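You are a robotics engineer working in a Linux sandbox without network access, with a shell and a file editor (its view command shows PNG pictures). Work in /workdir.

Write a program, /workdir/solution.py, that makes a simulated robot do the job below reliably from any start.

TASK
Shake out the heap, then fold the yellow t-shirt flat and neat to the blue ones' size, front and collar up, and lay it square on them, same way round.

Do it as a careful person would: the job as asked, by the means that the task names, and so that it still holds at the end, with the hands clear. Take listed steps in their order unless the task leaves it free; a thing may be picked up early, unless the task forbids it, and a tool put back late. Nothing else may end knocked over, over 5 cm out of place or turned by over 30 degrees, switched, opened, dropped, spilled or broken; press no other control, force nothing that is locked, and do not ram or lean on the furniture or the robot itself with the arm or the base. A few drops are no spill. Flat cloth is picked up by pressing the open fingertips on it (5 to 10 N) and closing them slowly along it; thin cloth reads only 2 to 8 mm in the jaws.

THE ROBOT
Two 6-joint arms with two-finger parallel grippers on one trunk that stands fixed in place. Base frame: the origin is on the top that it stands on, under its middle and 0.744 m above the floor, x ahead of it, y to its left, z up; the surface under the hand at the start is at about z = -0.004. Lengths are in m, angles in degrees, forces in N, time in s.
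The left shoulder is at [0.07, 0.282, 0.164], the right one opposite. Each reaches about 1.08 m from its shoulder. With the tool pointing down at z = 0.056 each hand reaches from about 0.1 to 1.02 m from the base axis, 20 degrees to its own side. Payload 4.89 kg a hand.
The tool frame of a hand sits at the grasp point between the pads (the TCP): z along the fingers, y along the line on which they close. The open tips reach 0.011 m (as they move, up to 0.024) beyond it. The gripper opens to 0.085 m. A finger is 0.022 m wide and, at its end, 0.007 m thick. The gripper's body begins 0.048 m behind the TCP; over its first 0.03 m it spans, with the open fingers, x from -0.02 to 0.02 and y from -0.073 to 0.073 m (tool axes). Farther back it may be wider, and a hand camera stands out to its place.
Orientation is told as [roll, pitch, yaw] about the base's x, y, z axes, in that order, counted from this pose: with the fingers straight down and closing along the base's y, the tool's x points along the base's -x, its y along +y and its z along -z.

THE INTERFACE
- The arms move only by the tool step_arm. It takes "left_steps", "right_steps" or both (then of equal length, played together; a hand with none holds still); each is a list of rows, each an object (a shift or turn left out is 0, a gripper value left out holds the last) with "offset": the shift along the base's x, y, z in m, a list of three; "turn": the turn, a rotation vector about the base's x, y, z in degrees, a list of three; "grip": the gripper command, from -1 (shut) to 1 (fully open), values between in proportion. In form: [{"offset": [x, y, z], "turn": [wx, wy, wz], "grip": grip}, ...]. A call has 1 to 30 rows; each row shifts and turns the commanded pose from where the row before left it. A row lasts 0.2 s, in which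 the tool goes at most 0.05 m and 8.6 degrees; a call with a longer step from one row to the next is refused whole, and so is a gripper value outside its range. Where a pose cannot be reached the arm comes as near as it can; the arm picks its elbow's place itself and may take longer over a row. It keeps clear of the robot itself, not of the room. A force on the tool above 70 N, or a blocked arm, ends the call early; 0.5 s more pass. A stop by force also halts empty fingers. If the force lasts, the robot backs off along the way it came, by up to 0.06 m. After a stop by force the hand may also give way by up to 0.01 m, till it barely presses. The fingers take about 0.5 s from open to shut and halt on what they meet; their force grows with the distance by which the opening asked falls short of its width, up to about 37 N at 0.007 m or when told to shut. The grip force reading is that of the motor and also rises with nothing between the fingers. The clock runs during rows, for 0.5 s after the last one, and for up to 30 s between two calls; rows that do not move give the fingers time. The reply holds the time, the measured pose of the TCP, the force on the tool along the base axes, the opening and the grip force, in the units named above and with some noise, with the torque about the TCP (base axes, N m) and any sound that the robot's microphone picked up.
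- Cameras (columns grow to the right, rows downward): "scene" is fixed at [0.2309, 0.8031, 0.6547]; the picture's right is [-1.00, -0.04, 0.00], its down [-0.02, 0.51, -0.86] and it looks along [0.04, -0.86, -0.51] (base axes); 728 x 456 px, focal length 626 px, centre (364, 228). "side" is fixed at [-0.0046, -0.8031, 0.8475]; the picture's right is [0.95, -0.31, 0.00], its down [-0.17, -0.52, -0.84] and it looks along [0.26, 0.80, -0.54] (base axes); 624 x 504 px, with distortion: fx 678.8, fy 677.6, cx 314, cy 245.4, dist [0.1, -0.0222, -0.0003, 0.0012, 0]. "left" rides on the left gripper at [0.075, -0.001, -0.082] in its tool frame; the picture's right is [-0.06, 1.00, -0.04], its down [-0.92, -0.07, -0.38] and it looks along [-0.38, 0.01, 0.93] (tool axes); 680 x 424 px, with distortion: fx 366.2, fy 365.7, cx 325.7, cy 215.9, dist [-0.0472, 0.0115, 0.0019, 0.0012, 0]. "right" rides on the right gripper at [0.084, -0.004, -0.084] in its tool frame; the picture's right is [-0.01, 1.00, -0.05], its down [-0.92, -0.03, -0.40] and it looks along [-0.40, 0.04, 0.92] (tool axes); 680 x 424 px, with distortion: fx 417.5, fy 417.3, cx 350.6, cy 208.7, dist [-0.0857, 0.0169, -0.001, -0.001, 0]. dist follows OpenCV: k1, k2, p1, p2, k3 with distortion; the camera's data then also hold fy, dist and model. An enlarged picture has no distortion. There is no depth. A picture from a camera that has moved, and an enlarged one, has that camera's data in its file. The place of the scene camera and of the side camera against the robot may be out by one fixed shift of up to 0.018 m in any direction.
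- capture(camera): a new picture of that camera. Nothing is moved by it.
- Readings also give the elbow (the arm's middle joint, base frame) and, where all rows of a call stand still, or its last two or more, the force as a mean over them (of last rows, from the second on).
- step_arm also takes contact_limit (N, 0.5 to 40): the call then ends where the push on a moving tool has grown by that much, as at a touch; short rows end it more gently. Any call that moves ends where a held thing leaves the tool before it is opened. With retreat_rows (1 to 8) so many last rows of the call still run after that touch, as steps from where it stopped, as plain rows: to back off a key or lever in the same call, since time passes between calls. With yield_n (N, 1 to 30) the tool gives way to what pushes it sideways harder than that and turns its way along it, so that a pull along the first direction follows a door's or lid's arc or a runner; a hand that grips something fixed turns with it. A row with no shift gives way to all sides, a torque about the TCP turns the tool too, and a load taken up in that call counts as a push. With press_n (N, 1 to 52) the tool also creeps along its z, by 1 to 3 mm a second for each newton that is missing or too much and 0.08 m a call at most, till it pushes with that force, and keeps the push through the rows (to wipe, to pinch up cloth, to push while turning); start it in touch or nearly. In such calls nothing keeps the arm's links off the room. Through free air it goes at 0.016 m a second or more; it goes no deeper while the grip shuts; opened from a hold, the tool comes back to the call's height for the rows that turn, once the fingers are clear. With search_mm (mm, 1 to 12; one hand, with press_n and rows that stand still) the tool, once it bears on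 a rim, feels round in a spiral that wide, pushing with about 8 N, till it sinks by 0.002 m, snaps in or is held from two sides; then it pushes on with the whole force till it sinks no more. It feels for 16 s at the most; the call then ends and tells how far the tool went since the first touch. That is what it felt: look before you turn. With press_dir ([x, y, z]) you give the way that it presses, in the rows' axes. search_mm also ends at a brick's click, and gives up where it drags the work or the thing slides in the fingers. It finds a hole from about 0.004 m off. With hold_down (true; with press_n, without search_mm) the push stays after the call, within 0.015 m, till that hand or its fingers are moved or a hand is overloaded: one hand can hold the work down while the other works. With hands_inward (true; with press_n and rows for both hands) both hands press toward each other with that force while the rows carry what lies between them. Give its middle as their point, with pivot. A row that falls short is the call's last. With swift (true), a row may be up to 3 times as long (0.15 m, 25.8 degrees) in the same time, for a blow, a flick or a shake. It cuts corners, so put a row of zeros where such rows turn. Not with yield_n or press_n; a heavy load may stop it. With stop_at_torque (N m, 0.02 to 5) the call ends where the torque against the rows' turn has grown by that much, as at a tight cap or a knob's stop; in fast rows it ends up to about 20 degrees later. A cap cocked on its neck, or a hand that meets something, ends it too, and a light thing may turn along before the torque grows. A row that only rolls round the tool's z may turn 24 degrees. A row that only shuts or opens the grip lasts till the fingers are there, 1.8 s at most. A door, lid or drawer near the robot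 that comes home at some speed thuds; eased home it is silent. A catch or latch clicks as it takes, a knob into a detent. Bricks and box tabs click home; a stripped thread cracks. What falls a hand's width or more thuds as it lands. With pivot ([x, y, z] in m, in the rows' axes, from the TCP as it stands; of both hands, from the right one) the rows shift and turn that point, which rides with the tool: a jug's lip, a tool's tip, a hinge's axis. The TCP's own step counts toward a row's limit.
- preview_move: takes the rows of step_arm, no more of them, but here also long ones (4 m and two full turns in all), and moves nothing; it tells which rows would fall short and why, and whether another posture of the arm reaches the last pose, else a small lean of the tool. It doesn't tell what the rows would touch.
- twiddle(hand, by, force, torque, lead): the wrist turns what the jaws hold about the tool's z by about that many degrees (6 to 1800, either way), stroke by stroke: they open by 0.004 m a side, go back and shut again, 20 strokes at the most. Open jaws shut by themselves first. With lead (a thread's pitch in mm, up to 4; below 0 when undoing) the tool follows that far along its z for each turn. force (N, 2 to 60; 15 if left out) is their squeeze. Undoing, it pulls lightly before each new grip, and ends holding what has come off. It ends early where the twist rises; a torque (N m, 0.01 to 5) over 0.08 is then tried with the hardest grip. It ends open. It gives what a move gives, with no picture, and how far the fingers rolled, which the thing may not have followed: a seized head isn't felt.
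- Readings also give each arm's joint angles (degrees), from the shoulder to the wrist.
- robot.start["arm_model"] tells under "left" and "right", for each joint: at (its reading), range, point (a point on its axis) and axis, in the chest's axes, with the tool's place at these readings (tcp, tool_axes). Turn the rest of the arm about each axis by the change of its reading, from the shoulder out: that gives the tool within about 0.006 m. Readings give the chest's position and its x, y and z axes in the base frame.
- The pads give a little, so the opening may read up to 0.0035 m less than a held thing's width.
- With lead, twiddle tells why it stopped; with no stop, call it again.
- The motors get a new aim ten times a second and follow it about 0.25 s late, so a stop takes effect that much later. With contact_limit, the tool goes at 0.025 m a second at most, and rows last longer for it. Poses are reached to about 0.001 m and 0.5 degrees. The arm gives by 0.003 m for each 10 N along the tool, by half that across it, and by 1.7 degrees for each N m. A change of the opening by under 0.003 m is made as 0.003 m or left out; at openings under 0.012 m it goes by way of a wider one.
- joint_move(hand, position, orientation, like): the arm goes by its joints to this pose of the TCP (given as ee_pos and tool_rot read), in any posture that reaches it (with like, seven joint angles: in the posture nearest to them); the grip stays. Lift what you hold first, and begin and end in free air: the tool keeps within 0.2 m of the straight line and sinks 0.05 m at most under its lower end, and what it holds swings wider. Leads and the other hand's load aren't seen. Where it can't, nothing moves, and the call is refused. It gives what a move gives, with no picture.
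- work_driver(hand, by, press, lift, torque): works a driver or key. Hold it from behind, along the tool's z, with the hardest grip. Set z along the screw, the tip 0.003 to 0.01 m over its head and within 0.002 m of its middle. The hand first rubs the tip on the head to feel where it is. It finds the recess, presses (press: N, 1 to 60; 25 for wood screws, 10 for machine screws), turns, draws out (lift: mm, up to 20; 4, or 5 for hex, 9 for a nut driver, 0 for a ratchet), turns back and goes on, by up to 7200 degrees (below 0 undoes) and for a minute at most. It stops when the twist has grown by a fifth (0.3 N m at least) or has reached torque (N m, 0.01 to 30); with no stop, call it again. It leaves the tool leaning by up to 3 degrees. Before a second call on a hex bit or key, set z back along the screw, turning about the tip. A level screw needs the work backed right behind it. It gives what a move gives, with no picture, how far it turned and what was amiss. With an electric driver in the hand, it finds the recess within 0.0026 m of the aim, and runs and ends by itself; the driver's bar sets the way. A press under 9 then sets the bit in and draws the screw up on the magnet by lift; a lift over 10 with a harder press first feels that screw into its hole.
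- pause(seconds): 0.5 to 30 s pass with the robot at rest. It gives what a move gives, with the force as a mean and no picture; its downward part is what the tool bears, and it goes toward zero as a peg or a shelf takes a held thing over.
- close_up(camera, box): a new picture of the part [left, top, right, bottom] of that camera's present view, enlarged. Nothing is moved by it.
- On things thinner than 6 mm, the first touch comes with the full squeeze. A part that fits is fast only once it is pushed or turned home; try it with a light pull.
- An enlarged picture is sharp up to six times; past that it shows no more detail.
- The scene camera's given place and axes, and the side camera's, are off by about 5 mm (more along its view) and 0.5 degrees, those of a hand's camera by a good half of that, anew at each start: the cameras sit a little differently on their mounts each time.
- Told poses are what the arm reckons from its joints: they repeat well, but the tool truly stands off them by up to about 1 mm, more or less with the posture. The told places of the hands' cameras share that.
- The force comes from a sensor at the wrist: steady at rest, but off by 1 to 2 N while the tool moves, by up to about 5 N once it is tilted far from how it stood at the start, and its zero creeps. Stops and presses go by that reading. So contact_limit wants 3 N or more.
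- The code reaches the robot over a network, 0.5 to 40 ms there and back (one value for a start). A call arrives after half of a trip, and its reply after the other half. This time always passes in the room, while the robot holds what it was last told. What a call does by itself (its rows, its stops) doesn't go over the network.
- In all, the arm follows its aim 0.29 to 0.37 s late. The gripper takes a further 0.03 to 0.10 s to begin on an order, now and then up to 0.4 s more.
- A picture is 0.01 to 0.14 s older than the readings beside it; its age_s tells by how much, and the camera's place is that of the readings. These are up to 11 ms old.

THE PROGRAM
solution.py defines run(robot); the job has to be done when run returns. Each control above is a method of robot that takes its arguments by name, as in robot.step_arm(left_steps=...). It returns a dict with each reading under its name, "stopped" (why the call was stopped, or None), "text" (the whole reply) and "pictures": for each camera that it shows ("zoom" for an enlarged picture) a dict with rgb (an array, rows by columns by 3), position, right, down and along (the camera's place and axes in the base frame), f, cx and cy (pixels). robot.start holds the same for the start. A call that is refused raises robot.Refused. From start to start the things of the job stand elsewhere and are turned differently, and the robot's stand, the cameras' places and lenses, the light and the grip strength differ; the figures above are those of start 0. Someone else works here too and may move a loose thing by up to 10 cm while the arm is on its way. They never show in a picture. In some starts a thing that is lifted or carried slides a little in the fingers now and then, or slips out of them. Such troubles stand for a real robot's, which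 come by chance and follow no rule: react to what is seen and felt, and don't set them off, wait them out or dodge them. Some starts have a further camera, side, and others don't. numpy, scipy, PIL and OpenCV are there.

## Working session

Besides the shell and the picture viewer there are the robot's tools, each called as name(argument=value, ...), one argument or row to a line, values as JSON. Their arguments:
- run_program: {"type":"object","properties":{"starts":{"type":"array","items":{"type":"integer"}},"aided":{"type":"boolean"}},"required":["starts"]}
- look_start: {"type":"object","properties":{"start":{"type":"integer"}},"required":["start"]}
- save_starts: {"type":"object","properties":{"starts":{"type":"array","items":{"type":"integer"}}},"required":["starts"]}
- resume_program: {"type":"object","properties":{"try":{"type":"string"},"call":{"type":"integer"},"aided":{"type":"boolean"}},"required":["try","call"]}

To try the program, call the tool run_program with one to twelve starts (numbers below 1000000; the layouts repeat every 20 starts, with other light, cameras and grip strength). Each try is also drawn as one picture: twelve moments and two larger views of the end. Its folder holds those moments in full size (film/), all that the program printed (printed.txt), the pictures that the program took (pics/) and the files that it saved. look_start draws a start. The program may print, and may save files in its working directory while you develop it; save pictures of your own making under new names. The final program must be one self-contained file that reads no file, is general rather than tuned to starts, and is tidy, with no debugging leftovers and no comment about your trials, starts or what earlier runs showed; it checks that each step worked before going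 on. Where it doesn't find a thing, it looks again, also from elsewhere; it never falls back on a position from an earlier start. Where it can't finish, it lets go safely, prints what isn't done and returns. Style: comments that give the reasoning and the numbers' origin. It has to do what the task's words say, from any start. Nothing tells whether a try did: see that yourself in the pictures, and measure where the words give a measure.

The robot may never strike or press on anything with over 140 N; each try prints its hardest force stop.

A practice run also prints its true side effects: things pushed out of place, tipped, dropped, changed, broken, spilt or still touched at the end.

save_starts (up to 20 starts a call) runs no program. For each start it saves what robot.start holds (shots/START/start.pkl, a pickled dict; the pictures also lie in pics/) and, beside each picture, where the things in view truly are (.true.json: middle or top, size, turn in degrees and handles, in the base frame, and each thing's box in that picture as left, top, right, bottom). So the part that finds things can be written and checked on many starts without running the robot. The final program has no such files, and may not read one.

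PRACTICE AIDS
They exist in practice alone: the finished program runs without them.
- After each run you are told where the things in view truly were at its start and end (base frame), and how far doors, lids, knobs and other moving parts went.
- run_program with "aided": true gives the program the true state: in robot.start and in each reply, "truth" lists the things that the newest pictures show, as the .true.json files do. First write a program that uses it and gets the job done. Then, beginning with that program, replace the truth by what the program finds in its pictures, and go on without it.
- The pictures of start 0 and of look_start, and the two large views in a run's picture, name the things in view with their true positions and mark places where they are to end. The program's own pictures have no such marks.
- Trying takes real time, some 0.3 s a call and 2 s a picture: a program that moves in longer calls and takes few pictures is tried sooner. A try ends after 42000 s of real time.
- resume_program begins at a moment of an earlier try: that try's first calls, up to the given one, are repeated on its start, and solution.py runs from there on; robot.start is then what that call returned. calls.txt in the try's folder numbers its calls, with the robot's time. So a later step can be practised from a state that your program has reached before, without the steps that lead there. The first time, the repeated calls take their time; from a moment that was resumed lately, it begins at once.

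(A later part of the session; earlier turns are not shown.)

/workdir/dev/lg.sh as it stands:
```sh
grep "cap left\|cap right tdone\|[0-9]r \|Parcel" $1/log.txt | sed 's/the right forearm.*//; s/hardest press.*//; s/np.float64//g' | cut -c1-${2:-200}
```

run_program(
  starts=[60,61,64,65,66,68,73,74,75,77,78,79],
  aided=true,
)

```text
start 60: the program ran to its end; ended at 201 s after 111 calls; force stops 0; side effects: none; picture: runs/014_start60/film.png
truly, at the start (base frame, m): yellow t-shirt middle [0.184, 0.101, 0.026], its own corners (two of the hem, then the upper outer ends) [[0.154, 0.086, 0.004], [0.18, 0.083, -0.003], [0.253, 0.024, -0.003], [0.144, 0.197, -0.003]], the middle of its top edge [0.225, 0.124, -0.002], 22% lying open; folded blue t-shirt middle [0.311, -0.333, 0.026]
truly, at the end (base frame, m): yellow t-shirt middle [0.407, 0.08, 0.004], its own corners (two of the hem, then the upper outer ends) [[0.503, 0.275, 0.012], [0.553, 0.234, 0.004], [0.39, -0.009, 0.022], [0.304, 0.024, 0.016]], the middle of its top edge [0.304, -0.087, -0.002], 50% lying open; folded blue t-shirt middle [0.311, -0.333, 0.026]; folded blue t-shirt middle [0.306, -0.326, 0.006]
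Trying again: a pose was out of reach

start 61: the program ran to its end; ended at 211 s after 112 calls; force stops 1, the hardest at 93 N; side effects: none; picture: runs/014_start61/film.png
truly, at the start (base frame, m): yellow t-shirt middle [0.038, 0.154, 0.025], its own corners (two of the hem, then the upper outer ends) [[0.013, 0.132, 0.003], [0.039, 0.135, -0.004], [0.125, 0.096, -0.005], [-0.024, 0.237, -0.004]], the middle of its top edge [0.073, 0.186, -0.004], 22% lying open; folded blue t-shirt middle [0.368, -0.078, 0.024]; folded blue t-shirt middle [0.366, -0.07, 0.004]
truly, at the end (base frame, m): yellow t-shirt middle [0.277, 0.205, 0.007], its own corners (two of the hem, then the upper outer ends) [[0.353, 0.41, -0.001], [0.243, 0.197, -0.004], [0.188, -0.037, 0.003], [0.262, 0.406, -0.001]], the middle of its top edge [0.151, 0.211, 0.007], 51% lying open; folded blue t-shirt middle [0.368, -0.078, 0.024]; folded blue t-shirt middle [0.366, -0.07, 0.004]
Trying again: the arms have no free way to their next place
Trying again: stopped in row 4 (left hand): the force on the tool passed its limit at 93 N (the readings are from after the stop); the commanded pose is now the measured one
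Trying again: a pose was out of reach

start 64: the program ran to its end; ended at 173 s after 84 calls; force stops 0; side effects: wash tee is still touched; picture: runs/014_start64/film.png
truly, at the start (base frame, m): yellow t-shirt middle [0.178, -0.03, 0.023], its own corners (two of the hem, then the upper outer ends) [[0.146, -0.041, 0.001], [0.172, -0.048, -0.006], [0.236, -0.117, -0.007], [0.152, 0.07, -0.006]], the middle of its top edge [0.222, -0.013, -0.006], 21% lying open; folded blue t-shirt middle [0.289, -0.276, 0.022]; folded blue t-shirt middle [0.282, -0.272, 0.002]
truly, at the end (base frame, m): yellow t-shirt middle [0.196, -0.297, 0.155], its own corners (two of the hem, then the upper outer ends) [[0.155, -0.248, 0.246], [0.151, -0.327, 0.239], [0.21, -0.265, 0.181], [0.221, -0.292, 0.154]], the middle of its top edge [0.156, -0.3, 0.234], 11% lying open; folded blue t-shirt middle [0.289, -0.276, 0.022]; folded blue t-shirt middle [0.282, -0.272, 0.002]

start 65: the program ran to its end; ended at 47 s after 25 calls; force stops 0; side effects: none; picture: runs/014_start65/film.png
truly, at the start (base frame, m): yellow t-shirt middle [0.276, 0.149, 0.027], its own corners (two of the hem, then the upper outer ends) [[0.243, 0.142, 0.005], [0.267, 0.132, -0.002], [0.322, 0.056, -0.002], [0.262, 0.252, -0.002]], the middle of its top edge [0.321, 0.161, -0.002], 22% lying open; folded blue t-shirt middle [0.476, -0.171, 0.027]; folded blue t-shirt middle [0.469, -0.167, 0.007]
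truly, at the end (base frame, m): yellow t-shirt middle [0.367, 0.051, 0.015], its own corners (two of the hem, then the upper outer ends) [[0.425, 0.01, -0.002], [0.474, 0.205, 0.005], [0.459, 0.155, -0.002], [0.221, -0.02, -0.002]], the middle of its top edge [0.428, 0.012, 0.003], 33% lying open; folded blue t-shirt middle [0.469, -0.167, 0.007]; folded blue t-shirt middle [0.476, -0.171, 0.027]

start 66: the program ran to its end; ended at 193 s after 93 calls; force stops 0; side effects: none; picture: runs/014_start66/film.png
truly, at the start (base frame, m): yellow t-shirt middle [0.162, 0.035, 0.03], its own corners (two of the hem, then the upper outer ends) [[0.128, 0.031, 0.008], [0.152, 0.018, 0.001], [0.198, -0.063, 0.001], [0.16, 0.138, 0.001]], the middle of its top edge [0.209, 0.041, 0.001], 21% lying open; folded blue t-shirt middle [0.392, -0.256, 0.03]; folded blue t-shirt middle [0.384, -0.255, 0.009]
truly, at the end (base frame, m): yellow t-shirt middle [0.44, 0.111, 0.005], its own corners (two of the hem, then the upper outer ends) [[0.429, 0.347, 0.023], [0.618, 0.297, 0.007], [0.592, -0.056, 0.016], [0.347, 0.027, 0.022]], the middle of its top edge [0.371, -0.078, 0.001], 74% lying open; folded blue t-shirt middle [0.392, -0.256, 0.03]; folded blue t-shirt middle [0.384, -0.255, 0.009]
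Trying again: the fingers didn't catch the cloth
Trying again: the fingers didn't catch the cloth

start 68: the program ran to its end; ended at 196 s after 91 calls; force stops 0; side effects: none; picture: runs/014_start68/film.png
truly, at the start (base frame, m): yellow t-shirt middle [0.153, -0.19, 0.023], its own corners (two of the hem, then the upper outer ends) [[0.136, -0.219, 0.0], [0.16, -0.208, -0.007], [0.254, -0.219, -0.007], [0.069, -0.131, -0.006]], the middle of its top edge [0.176, -0.149, -0.006], 22% lying open; folded blue t-shirt middle [0.44, -0.317, 0.022]; folded blue t-shirt middle [0.431, -0.319, 0.002]
truly, at the end (base frame, m): yellow t-shirt middle [0.329, -0.05, 0.005], its own corners (two of the hem, then the upper outer ends) [[0.336, -0.156, -0.003], [0.397, -0.153, -0.001], [0.355, -0.062, 0.01], [0.282, -0.05, 0.007]], the middle of its top edge [0.361, -0.149, -0.006], 26% lying open

start 73: the program ran to its end; ended at 202 s after 104 calls; force stops 0; side effects: none; picture: runs/014_start73/film.png
truly, at the start (base frame, m): yellow t-shirt middle [0.271, 0.159, 0.025], its own corners (two of the hem, then the upper outer ends) [[0.239, 0.148, 0.003], [0.265, 0.141, -0.004], [0.33, 0.073, -0.004], [0.243, 0.259, -0.004]], the middle of its top edge [0.314, 0.177, -0.004], 22% lying open; folded blue t-shirt middle [0.326, -0.265, 0.025]; folded blue t-shirt middle [0.322, -0.258, 0.005]
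truly, at the end (base frame, m): yellow t-shirt middle [0.354, 0.059, 0.002], its own corners (two of the hem, then the upper outer ends) [[0.416, 0.051, -0.004], [0.447, -0.19, 0.008], [0.587, 0.124, 0.005], [0.108, 0.164, 0.007]], the middle of its top edge [0.353, 0.237, -0.004], 75% lying open; folded blue t-shirt middle [0.326, -0.266, 0.025]; folded blue t-shirt middle [0.322, -0.258, 0.005]

start 74: the program ran to its end; ended at 196 s after 103 calls; force stops 0; side effects: none; picture: runs/014_start74/film.png
truly, at the start (base frame, m): yellow t-shirt middle [0.197, 0.119, 0.024], its own corners (two of the hem, then the upper outer ends) [[0.165, 0.107, 0.002], [0.191, 0.101, -0.005], [0.256, 0.034, -0.006], [0.168, 0.219, -0.005]], the middle of its top edge [0.24, 0.137, -0.005], 22% lying open; folded blue t-shirt middle [0.326, -0.214, 0.023]; folded blue t-shirt middle [0.332, -0.207, 0.003]
truly, at the end (base frame, m): yellow t-shirt middle [0.427, 0.113, 0.005], its own corners (two of the hem, then the upper outer ends) [[0.411, 0.097, -0.005], [0.402, 0.306, -0.005], [0.265, 0.226, -0.006], [0.541, -0.128, 0.004]], the middle of its top edge [0.387, 0.018, -0.005], 56% lying open
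Trying again: a pose was out of reach

start 75: the program ran to its end; ended at 80 s after 45 calls; force stops 0; side effects: none; picture: runs/014_start75/film.png
truly, at the start (base frame, m): yellow t-shirt middle [0.26, 0.025, 0.029], its own corners (two of the hem, then the upper outer ends) [[0.229, 0.013, 0.007], [0.254, 0.007, 0.0], [0.32, -0.061, 0.0], [0.232, 0.125, 0.0]], the middle of its top edge [0.304, 0.042, 0.0], 21% lying open; folded blue t-shirt middle [0.438, -0.263, 0.029]; folded blue t-shirt middle [0.43, -0.265, 0.008]
truly, at the end (base frame, m): yellow t-shirt middle [0.366, 0.2, 0.004], its own corners (two of the hem, then the upper outer ends) [[0.405, -0.057, 0.0], [0.614, 0.167, 0.01], [0.449, 0.443, 0.009], [0.115, 0.106, 0.0]], the middle of its top edge [0.352, 0.212, 0.0], 76% lying open

start 77: the program ran to its end; ended at 200 s after 100 calls; force stops 0; side effects: none; picture: runs/014_start77/film.png
truly, at the start (base frame, m): yellow t-shirt middle [0.258, -0.002, 0.028], its own corners (two of the hem, then the upper outer ends) [[0.225, -0.006, 0.006], [0.248, -0.018, -0.001], [0.296, -0.099, -0.001], [0.254, 0.102, -0.001]], the middle of its top edge [0.305, 0.005, -0.001], 21% lying open; folded blue t-shirt middle [0.322, -0.343, 0.027]; folded blue t-shirt middle [0.318, -0.335, 0.007]
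truly, at the end (base frame, m): yellow t-shirt middle [0.398, -0.027, 0.018], its own corners (two of the hem, then the upper outer ends) [[0.439, 0.013, 0.007], [0.483, -0.183, 0.014], [0.328, 0.116, 0.001], [0.498, -0.168, 0.001]], the middle of its top edge [0.464, 0.051, 0.009], 32% lying open; folded blue t-shirt middle [0.322, -0.343, 0.027]; folded blue t-shirt middle [0.318, -0.335, 0.007]

start 78: the program ran to its end; ended at 203 s after 101 calls; force stops 0; side effects: none; picture: runs/014_start78/film.png
truly, at the start (base frame, m): yellow t-shirt middle [0.141, 0.123, 0.026], its own corners (two of the hem, then the upper outer ends) [[0.107, 0.122, 0.004], [0.129, 0.107, -0.003], [0.168, 0.022, -0.003], [0.147, 0.226, -0.003]], the middle of its top edge [0.188, 0.125, -0.003], 21% lying open; folded blue t-shirt middle [0.311, -0.188, 0.026]; folded blue t-shirt middle [0.305, -0.182, 0.005]
truly, at the end (base frame, m): yellow t-shirt middle [0.294, -0.186, 0.048], its own corners (two of the hem, then the upper outer ends) [[0.37, -0.151, 0.053], [0.381, -0.248, 0.066], [0.291, -0.235, 0.044], [0.301, -0.138, 0.045]], the middle of its top edge [0.373, -0.186, 0.044], 28% lying open; folded blue t-shirt middle [0.311, -0.188, 0.025]; folded blue t-shirt middle [0.305, -0.182, 0.005]

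start 79: the program ran to its end; ended at 209 s after 118 calls; force stops 0; side effects: none; picture: runs/014_start79/film.png
truly, at the start (base frame, m): yellow t-shirt middle [0.203, 0.072, 0.021], its own corners (two of the hem, then the upper outer ends) [[0.175, 0.054, -0.001], [0.201, 0.053, -0.008], [0.279, 0.0, -0.008], [0.156, 0.164, -0.008]], the middle of its top edge [0.243, 0.098, -0.008], 21% lying open
truly, at the end (base frame, m): yellow t-shirt middle [0.351, 0.058, 0.001], its own corners (two of the hem, then the upper outer ends) [[0.51, 0.172, 0.003], [0.551, 0.015, -0.008], [0.339, 0.165, -0.007], [0.222, 0.162, -0.001]], the middle of its top edge [0.198, 0.004, 0.002], 54% lying open; folded blue t-shirt middle [0.239, -0.192, 0.02]; folded blue t-shirt middle [0.234, -0.185, 0.0]
```

```bash
cd /workdir; grep -A14 EXC runs/014_*/log.txt | cut -c1-200 | grep -v "^--" | grep -v '\^\^' | tail -60; for s in 64 65 75; do tail -8 runs/014_start$s/log.txt | cut -c1-250; done
```

```text
runs/014_start64/log.txt:[ 1042  173.0 #84] EXC Traceback (most recent call last):
runs/014_start64/log.txt-  File "solution.py", line 1497, in run
runs/014_start64/log.txt-    try: G.get('dev_run', _run)(robot)
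runs/014_start64/log.txt-  File "solution.py", line 1418, in run
runs/014_start64/log.txt-    Folder(robot).work()
runs/014_start64/log.txt-  File "solution.py", line 1414, in work
runs/014_start64/log.txt-    self.stack(*self.fold(*self.shake_out()))
runs/014_start64/log.txt-  File "solution.py", line 1476, in g
runs/014_start64/log.txt-    r = f(*a, **k); robot.log('==', name, _short(r), f'cpu {time.process_time() - t:.1f}'); return r
runs/014_start64/log.txt-  File "solution.py", line 1405, in stack
runs/014_start64/log.txt-    self.follow(plan.stances[3:7], FOLD_ROW)
runs/014_start65/log.txt:[  233   47.5 #25] EXC Traceback (most recent call last):
runs/014_start65/log.txt-  File "solution.py", line 1497, in run
runs/014_start65/log.txt-    try: G.get('dev_run', _run)(robot)
runs/014_start65/log.txt-  File "solution.py", line 1418, in run
runs/014_start65/log.txt-    Folder(robot).work()
runs/014_start65/log.txt-  File "solution.py", line 1414, in work
runs/014_start65/log.txt-    self.stack(*self.fold(*self.shake_out()))
runs/014_start65/log.txt-  File "solution.py", line 1340, in shake_out
runs/014_start65/log.txt-    view, mask = self.find_the_shirt()
runs/014_start65/log.txt-  File "solution.py", line 1176, in find_the_shirt
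runs/014_start65/log.txt-    view, mask = self.search("the yellow shirt", self.shirt_in, self.shirt_area, height)
runs/014_start75/log.txt:[  485   80.3 #45] EXC Traceback (most recent call last):
runs/014_start75/log.txt-  File "solution.py", line 1497, in run
runs/014_start75/log.txt-    try: G.get('dev_run', _run)(robot)
runs/014_start75/log.txt-  File "solution.py", line 1418, in run
runs/014_start75/log.txt-    Folder(robot).work()
runs/014_start75/log.txt-  File "solution.py", line 1414, in work
runs/014_start75/log.txt-    self.stack(*self.fold(*self.shake_out()))
runs/014_start75/log.txt-  File "solution.py", line 1340, in shake_out
runs/014_start75/log.txt-    view, mask = self.find_the_shirt()
runs/014_start75/log.txt-  File "solution.py", line 1176, in find_the_shirt
runs/014_start75/log.txt-    view, mask = self.search("the yellow shirt", self.shirt_in, self.shirt_area, height)
  File "solution.py", line 884, in follow
    self.play(blend([self.stance, *stances], row), openings, **swift)
    ~~~~~~~~~^^^^^^^^^^^^^^^^^^^^^^^^^^^^^^^^^^^^^^^^^^^^^^^^^^^^^^^^
  File "solution.py", line 628, in play
    raise Failed(self.reading["stopped"] or "a pose was out of reach")
<run_path>.Failed: a pose was out of reach

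[ 1042  173.0 #84] END
  File "solution.py", line 880, in travel
    self.play(blend([route[0], *np.repeat(route[1:-1], 2, 0), route[-1]], TRAVEL_ROW), openings, swift=True)
    ~~~~~~~~~^^^^^^^^^^^^^^^^^^^^^^^^^^^^^^^^^^^^^^^^^^^^^^^^^^^^^^^^^^^^^^^^^^^^^^^^^^^^^^^^^^^^^^^^^^^^^^^
  File "solution.py", line 628, in play
    raise Failed(self.reading["stopped"] or "a pose was out of reach")
<run_path>.Failed: a pose was out of reach

[  233   47.5 #25] END
  File "solution.py", line 880, in travel
    self.play(blend([route[0], *np.repeat(route[1:-1], 2, 0), route[-1]], TRAVEL_ROW), openings, swift=True)
    ~~~~~~~~~^^^^^^^^^^^^^^^^^^^^^^^^^^^^^^^^^^^^^^^^^^^^^^^^^^^^^^^^^^^^^^^^^^^^^^^^^^^^^^^^^^^^^^^^^^^^^^^
  File "solution.py", line 628, in play
    raise Failed(self.reading["stopped"] or "a pose was out of reach")
<run_path>.Failed: a pose was out of reach

[  485   80.3 #45] END
```

View /workdir/runs/014_start78/film.png

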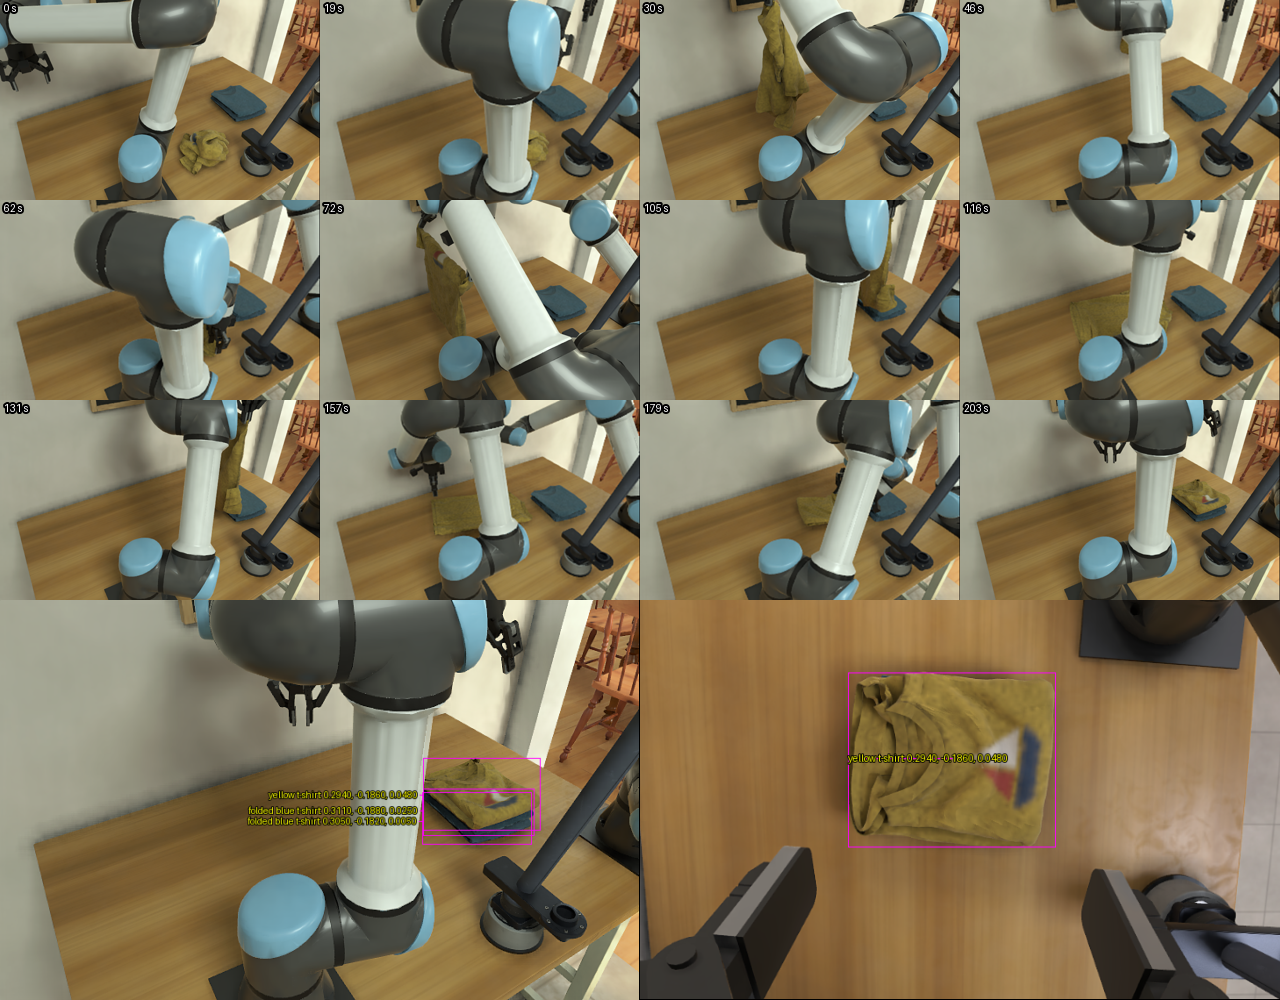

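```bash
cd /workdir && grep -h -B1 "out of reach\|passed its limit\|blocked\|held thing" runs/014_*/log.txt | grep "^\[" | cut -c1-520
```

```text
[  391   65.5 #40]   7r swift=True l:[0.538,0.3005,0.3906] F[-0.6,-0.2,-0.6] o3.1 r:[0.112,0.1822,0.3908] F[0.5,-0.2,-1.3] o1.9
[  400   66.3 #41]   1r contact_limit=3.0 l:[0.5383,0.3004,0.3902] F[-0.4,0.0,-0.2] o3.1 r:[0.1124,0.182,0.3913] F[-0.3,-0.1,-0.2] o1.9 stops so far: 1 stopped in row 1 (left hand): the arm was blocked (arm near the other arm); the commanded pose is now the measured one
[  400   66.3 #41] == pull_taut 0.43 cpu 0.0
[  410   67.2 #42]   2r l:[0.533,0.3003,0.3912] F[-0.1,0.0,-0.1] o3.1 r:[0.1124,0.182,0.3913] F[-0.1,-0.1,-0.6] o1.9 right hand out of reach, approached as far as the arm can: row 1 (row 1: the arm would meet the other arm; short by 0.005 m and 5.0 degrees) stops so far: 1
[  611  105.3 #65]   8r swift=True l:[0.463,0.3741,0.3885] F[-0.2,0.3,-0.6] o2.8 r:[0.0892,0.154,0.392] F[0.2,0.3,0.0] o2.8 stops so far: 1
[  622  106.4 #66]   8r contact_limit=3.0 l:[0.4685,0.3771,0.3886] F[-0.6,0.1,-0.6] o2.8 r:[0.0839,0.1513,0.392] F[0.7,-0.3,-0.9] o2.8 stops so far: 2 stopped in row 4 (left hand): the arm was blocked (arm near the other arm); the commanded pose is now the measured one
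[  671  116.3 #65]   3r l:[0.3428,0.4272,0.0185] F[-1.7,-0.4,10.8] o48.8 r:[0.187,-0.0294,0.0176] F[-0.5,-0.3,5.0] o48.0
[  692  118.1 #66]   4r l:[0.3381,0.4079,0.0214] F[0.1,-2.2,8.4] o2.9 r:[0.1945,-0.0085,0.0209] F[0.1,-0.3,2.4] o2.9 stops so far: 1, the hardest at 93 N stopped in row 4 (left hand): the force on the tool passed its limit at 93 N (the readings are from after the stop); the commanded pose is now the measured one
[ 1108  183.0 #96]   4r l:[0.3145,0.1718,0.0211] F[1.5,-3.9,11.2] o3.2 r:[0.0844,0.179,0.0217] F[-1.9,-0.7,4.6] o2.4 stops so far: 1, the hardest at 93 N
[ 1119  184.1 #97]   9r swift=True l:[0.3159,0.206,0.1604] F[0.3,-0.5,0.4] o3.2 r:[0.0859,0.2114,0.1516] F[-1.3,0.4,-1.1] o2.4 left hand out of reach, approached as far as the arm can: row 2 (row 2: the arm would meet the other arm; short by 0.008 m and 0.0 degrees) right hand out of reach, approached as far as the arm can: row 2 (row 2: the arm would meet the other arm; short by 0.019 m and 0.0 degrees) stops so far: 1, the hardest at 93 N
[  973  169.1 #83]   4r l:[0.2483,-0.097,0.0217] F[-0.1,-0.9,11.4] o7.0 r:[0.3962,-0.0749,0.0224] F[-1.5,0.8,18.8] o7.4
[ 1042  173.0 #84]   16r swift=True l:[0.1465,-0.2242,0.2486] F[1.5,-0.2,0.4] o6.2 r:[0.18,-0.3672,0.2471] F[-0.1,1.2,0.6] o6.2 left hand out of reach, approached as far as the arm can: row 16 (row 16: the arm would meet the other arm; short by 0.003 m and 2.0 degrees)
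[  232   46.2 #24] == draw_out [-0.707, -0.707] cpu 1.0
[  233   47.5 #25]   11r swift=True l:[0.1668,-0.0058,0.1564] F[-0.9,-0.2,0.6] o22.0 r:[0.2649,-0.5916,0.405] F[-0.6,0.4,0.0] o85.3 right hand out of reach, approached as far as the arm can: row 3 (row 3: the arm would meet the other arm; short by 0.038 m and 1.0 degrees)
[  594  106.8 #50] == pull_taut 0.272 cpu 0.0
[  601  107.6 #51]   2r l:[0.5547,0.415,0.4306] F[-0.9,-0.1,-0.1] o2.3 r:[0.2865,0.4588,0.4321] F[2.1,-1.1,1.1] o2.9 left hand out of reach, approached as far as the arm can: row 1 (row 1: the arm would meet the other arm; short by 0.001 m and 3.0 degrees)
[  483   78.0 #44] == spread_by_ends [-0.707, 0.707] cpu 2.2
[  485   80.3 #45]   10r swift=True l:[0.554,0.5018,0.1865] F[-1.2,0.2,-1.0] o22.4 r:[0.1545,0.0523,0.2644] F[-1.5,-1.1,-2.4] o85.1 left hand out of reach, approached as far as the arm can: row 7 (row 7: the arm would meet the other arm; short by 0.029 m and 10.0 degrees) right hand out of reach, approached as far as the arm can: row 7 (row 7: the arm would meet the other arm; short by 0.095 m and 11.0 degrees)
```

```bash
cd /workdir && for s in 60 61 64 65 66 68 73 74 75 77 78 79; do echo "== $s"; grep ">>\|ready_to\|pull_taut" runs/014_start$s/log.txt | sed 's/^\[ *[0-9]* *//; s/ #[0-9]*\]//; s/ cpu.*//; s/>> //; s/\[.*//; s/.*== //' | tr '\n' ';'; echo; done; python3 dev/seen.py 6 0.32 1.0 runs/014_start{78,64}/seen*yellow*
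```

```text
== 60
21.1 draw_out ;38.9 draw_out ;55.2 spread_by_ends ;pull_taut 0.43;67.2 recover;77.4 draw_out ;95.4 spread_by_ends ;pull_taut 0.429;ready_to_fold False;117.2 lay_flat ;pull_taut 0.255;ready_to_fold False;152.6 lay_flat ;pull_taut 0.296;ready_to_fold True;175.1 fold_over ;187.6 fold_over ;
== 61
24.4 draw_out ;24.4 recover;34.3 draw_out ;52.2 spread_by_ends ;pull_taut 0.395;ready_to_fold False;75.1 draw_out ;93.8 draw_out ;111.3 spread_by_ends ;118.1 recover;124.5 draw_out ;142.7 spread_by_ends ;pull_taut 0.444;ready_to_fold False;165.2 lay_flat ;184.1 recover;190.0 draw_out ;
== 64
25.3 draw_out ;43.2 draw_out ;61.0 spread_by_ends ;pull_taut 0.481;ready_to_fold False;83.3 lay_flat ;pull_taut 0.268;ready_to_fold True;117.8 fold_over ;131.4 fold_over ;144.1 fold_over ;160.1 stack ;
== 65
26.8 draw_out ;
== 66
21.3 draw_out ;41.2 draw_out ;58.5 spread_by_ends ;pull_taut 0.485;ready_to_fold False;84.2 lay_flat ;106.2 recover;ready_to_fold False;113.0 lay_flat ;120.5 recover;ready_to_fold False;127.3 lay_flat ;pull_taut 0.31;ready_to_fold False;153.0 lay_flat ;pull_taut 0.283;ready_to_fold True;177.0 fold_over ;
== 68
24.5 draw_out ;49.0 draw_out ;72.3 spread_by_ends ;72.3 draw_out ;94.1 spread_by_ends ;pull_taut 0.417;ready_to_fold False;116.0 lay_flat ;pull_taut 0.283;ready_to_fold True;152.0 fold_over ;168.1 fold_over ;180.5 fold_over ;
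== 73
21.4 draw_out ;40.9 draw_out ;58.4 spread_by_ends ;pull_taut 0.495;ready_to_fold False;83.7 lay_flat ;pull_taut 0.264;ready_to_fold False;120.0 lay_flat ;pull_taut 0.273;141.0 draw_out ;161.5 draw_out ;ready_to_fold False;181.2 spread_by_ends ;pull_taut 0.466;
== 74
17.9 draw_out ;38.3 draw_out ;58.1 spread_by_ends ;pull_taut 0.441;ready_to_fold False;78.9 lay_flat ;pull_taut 0.272;107.6 recover;117.0 draw_out ;136.4 spread_by_ends ;pull_taut 0.415;154.6 draw_out ;173.7 draw_out ;
== 75
20.0 draw_out ;39.2 draw_out ;58.1 spread_by_ends ;pull_taut 0.477;
== 77
17.1 draw_out ;35.7 draw_out ;53.3 spread_by_ends ;pull_taut 0.52;ready_to_fold False;77.9 lay_flat ;pull_taut 0.272;119.1 draw_out ;138.8 draw_out ;156.4 spread_by_ends ;pull_taut 0.48;181.1 draw_out ;
== 78
18.9 draw_out ;37.1 draw_out ;56.3 spread_by_ends ;pull_taut 0.443;ready_to_fold False;79.2 lay_flat ;pull_taut 0.298;ready_to_fold False;116.4 lay_flat ;pull_taut 0.3;ready_to_fold True;139.1 fold_over ;153.6 fold_over ;168.6 fold_over ;183.9 stack ;
== 79
28.0 draw_out ;61.4 draw_out ;93.1 spread_by_ends ;pull_taut 0.508;116.4 draw_out ;149.2 draw_out ;185.7 spread_by_ends ;pull_taut 0.451;
```

View /workdir/my/m.png

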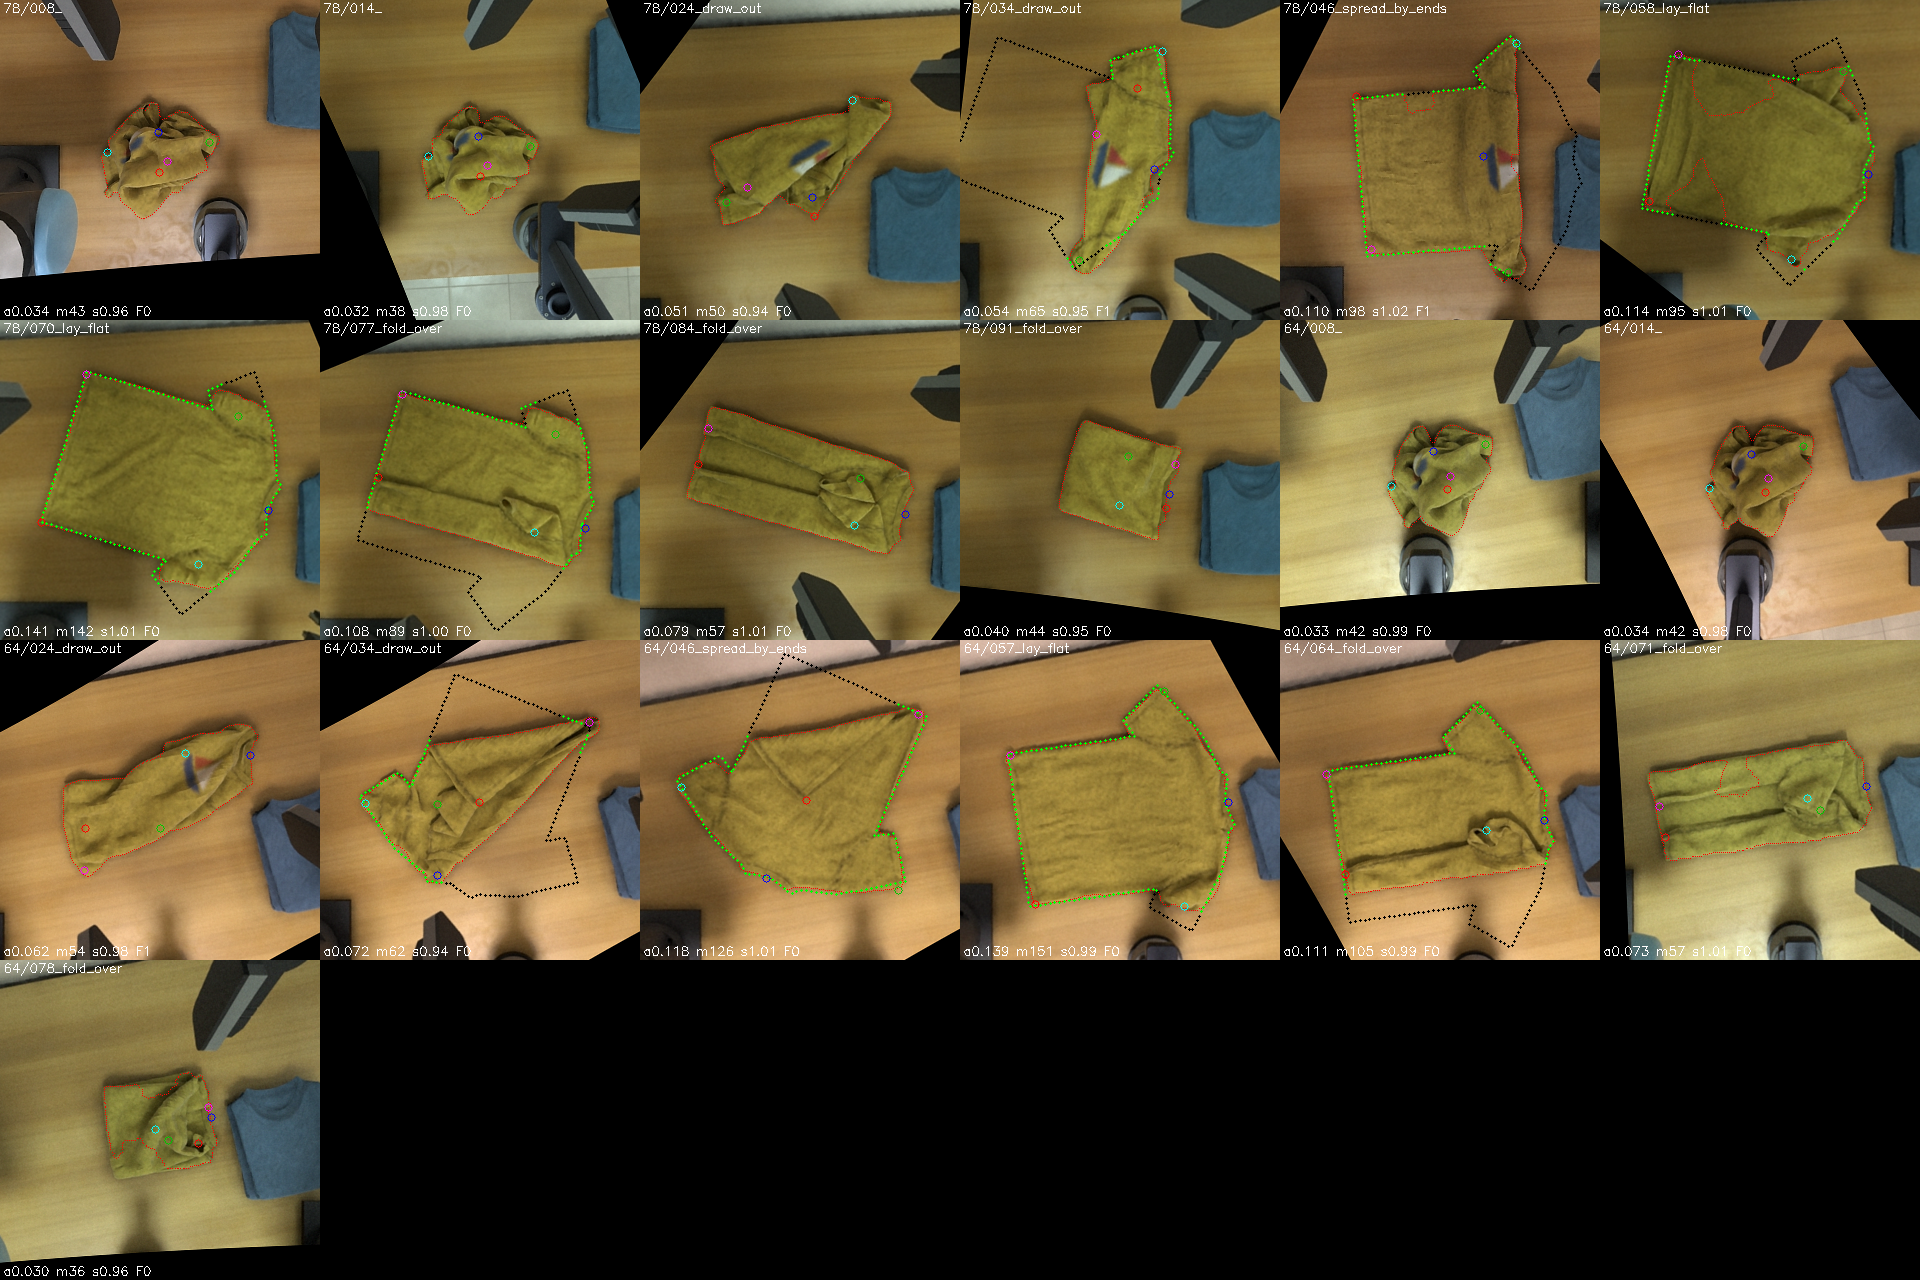

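```bash
cd /workdir && python3 dev/seen.py 7 0.32 0.88 $(ls runs/014_start{60,66,68}/seen*yellow_[a-z]*) && cp my/m.png my/m1.png;  python3 dev/seen.py 7 0.32 0.88 $(ls runs/014_start{73,74,77,79}/seen*yellow_[a-z]*) 
```

```text
(no output)
```

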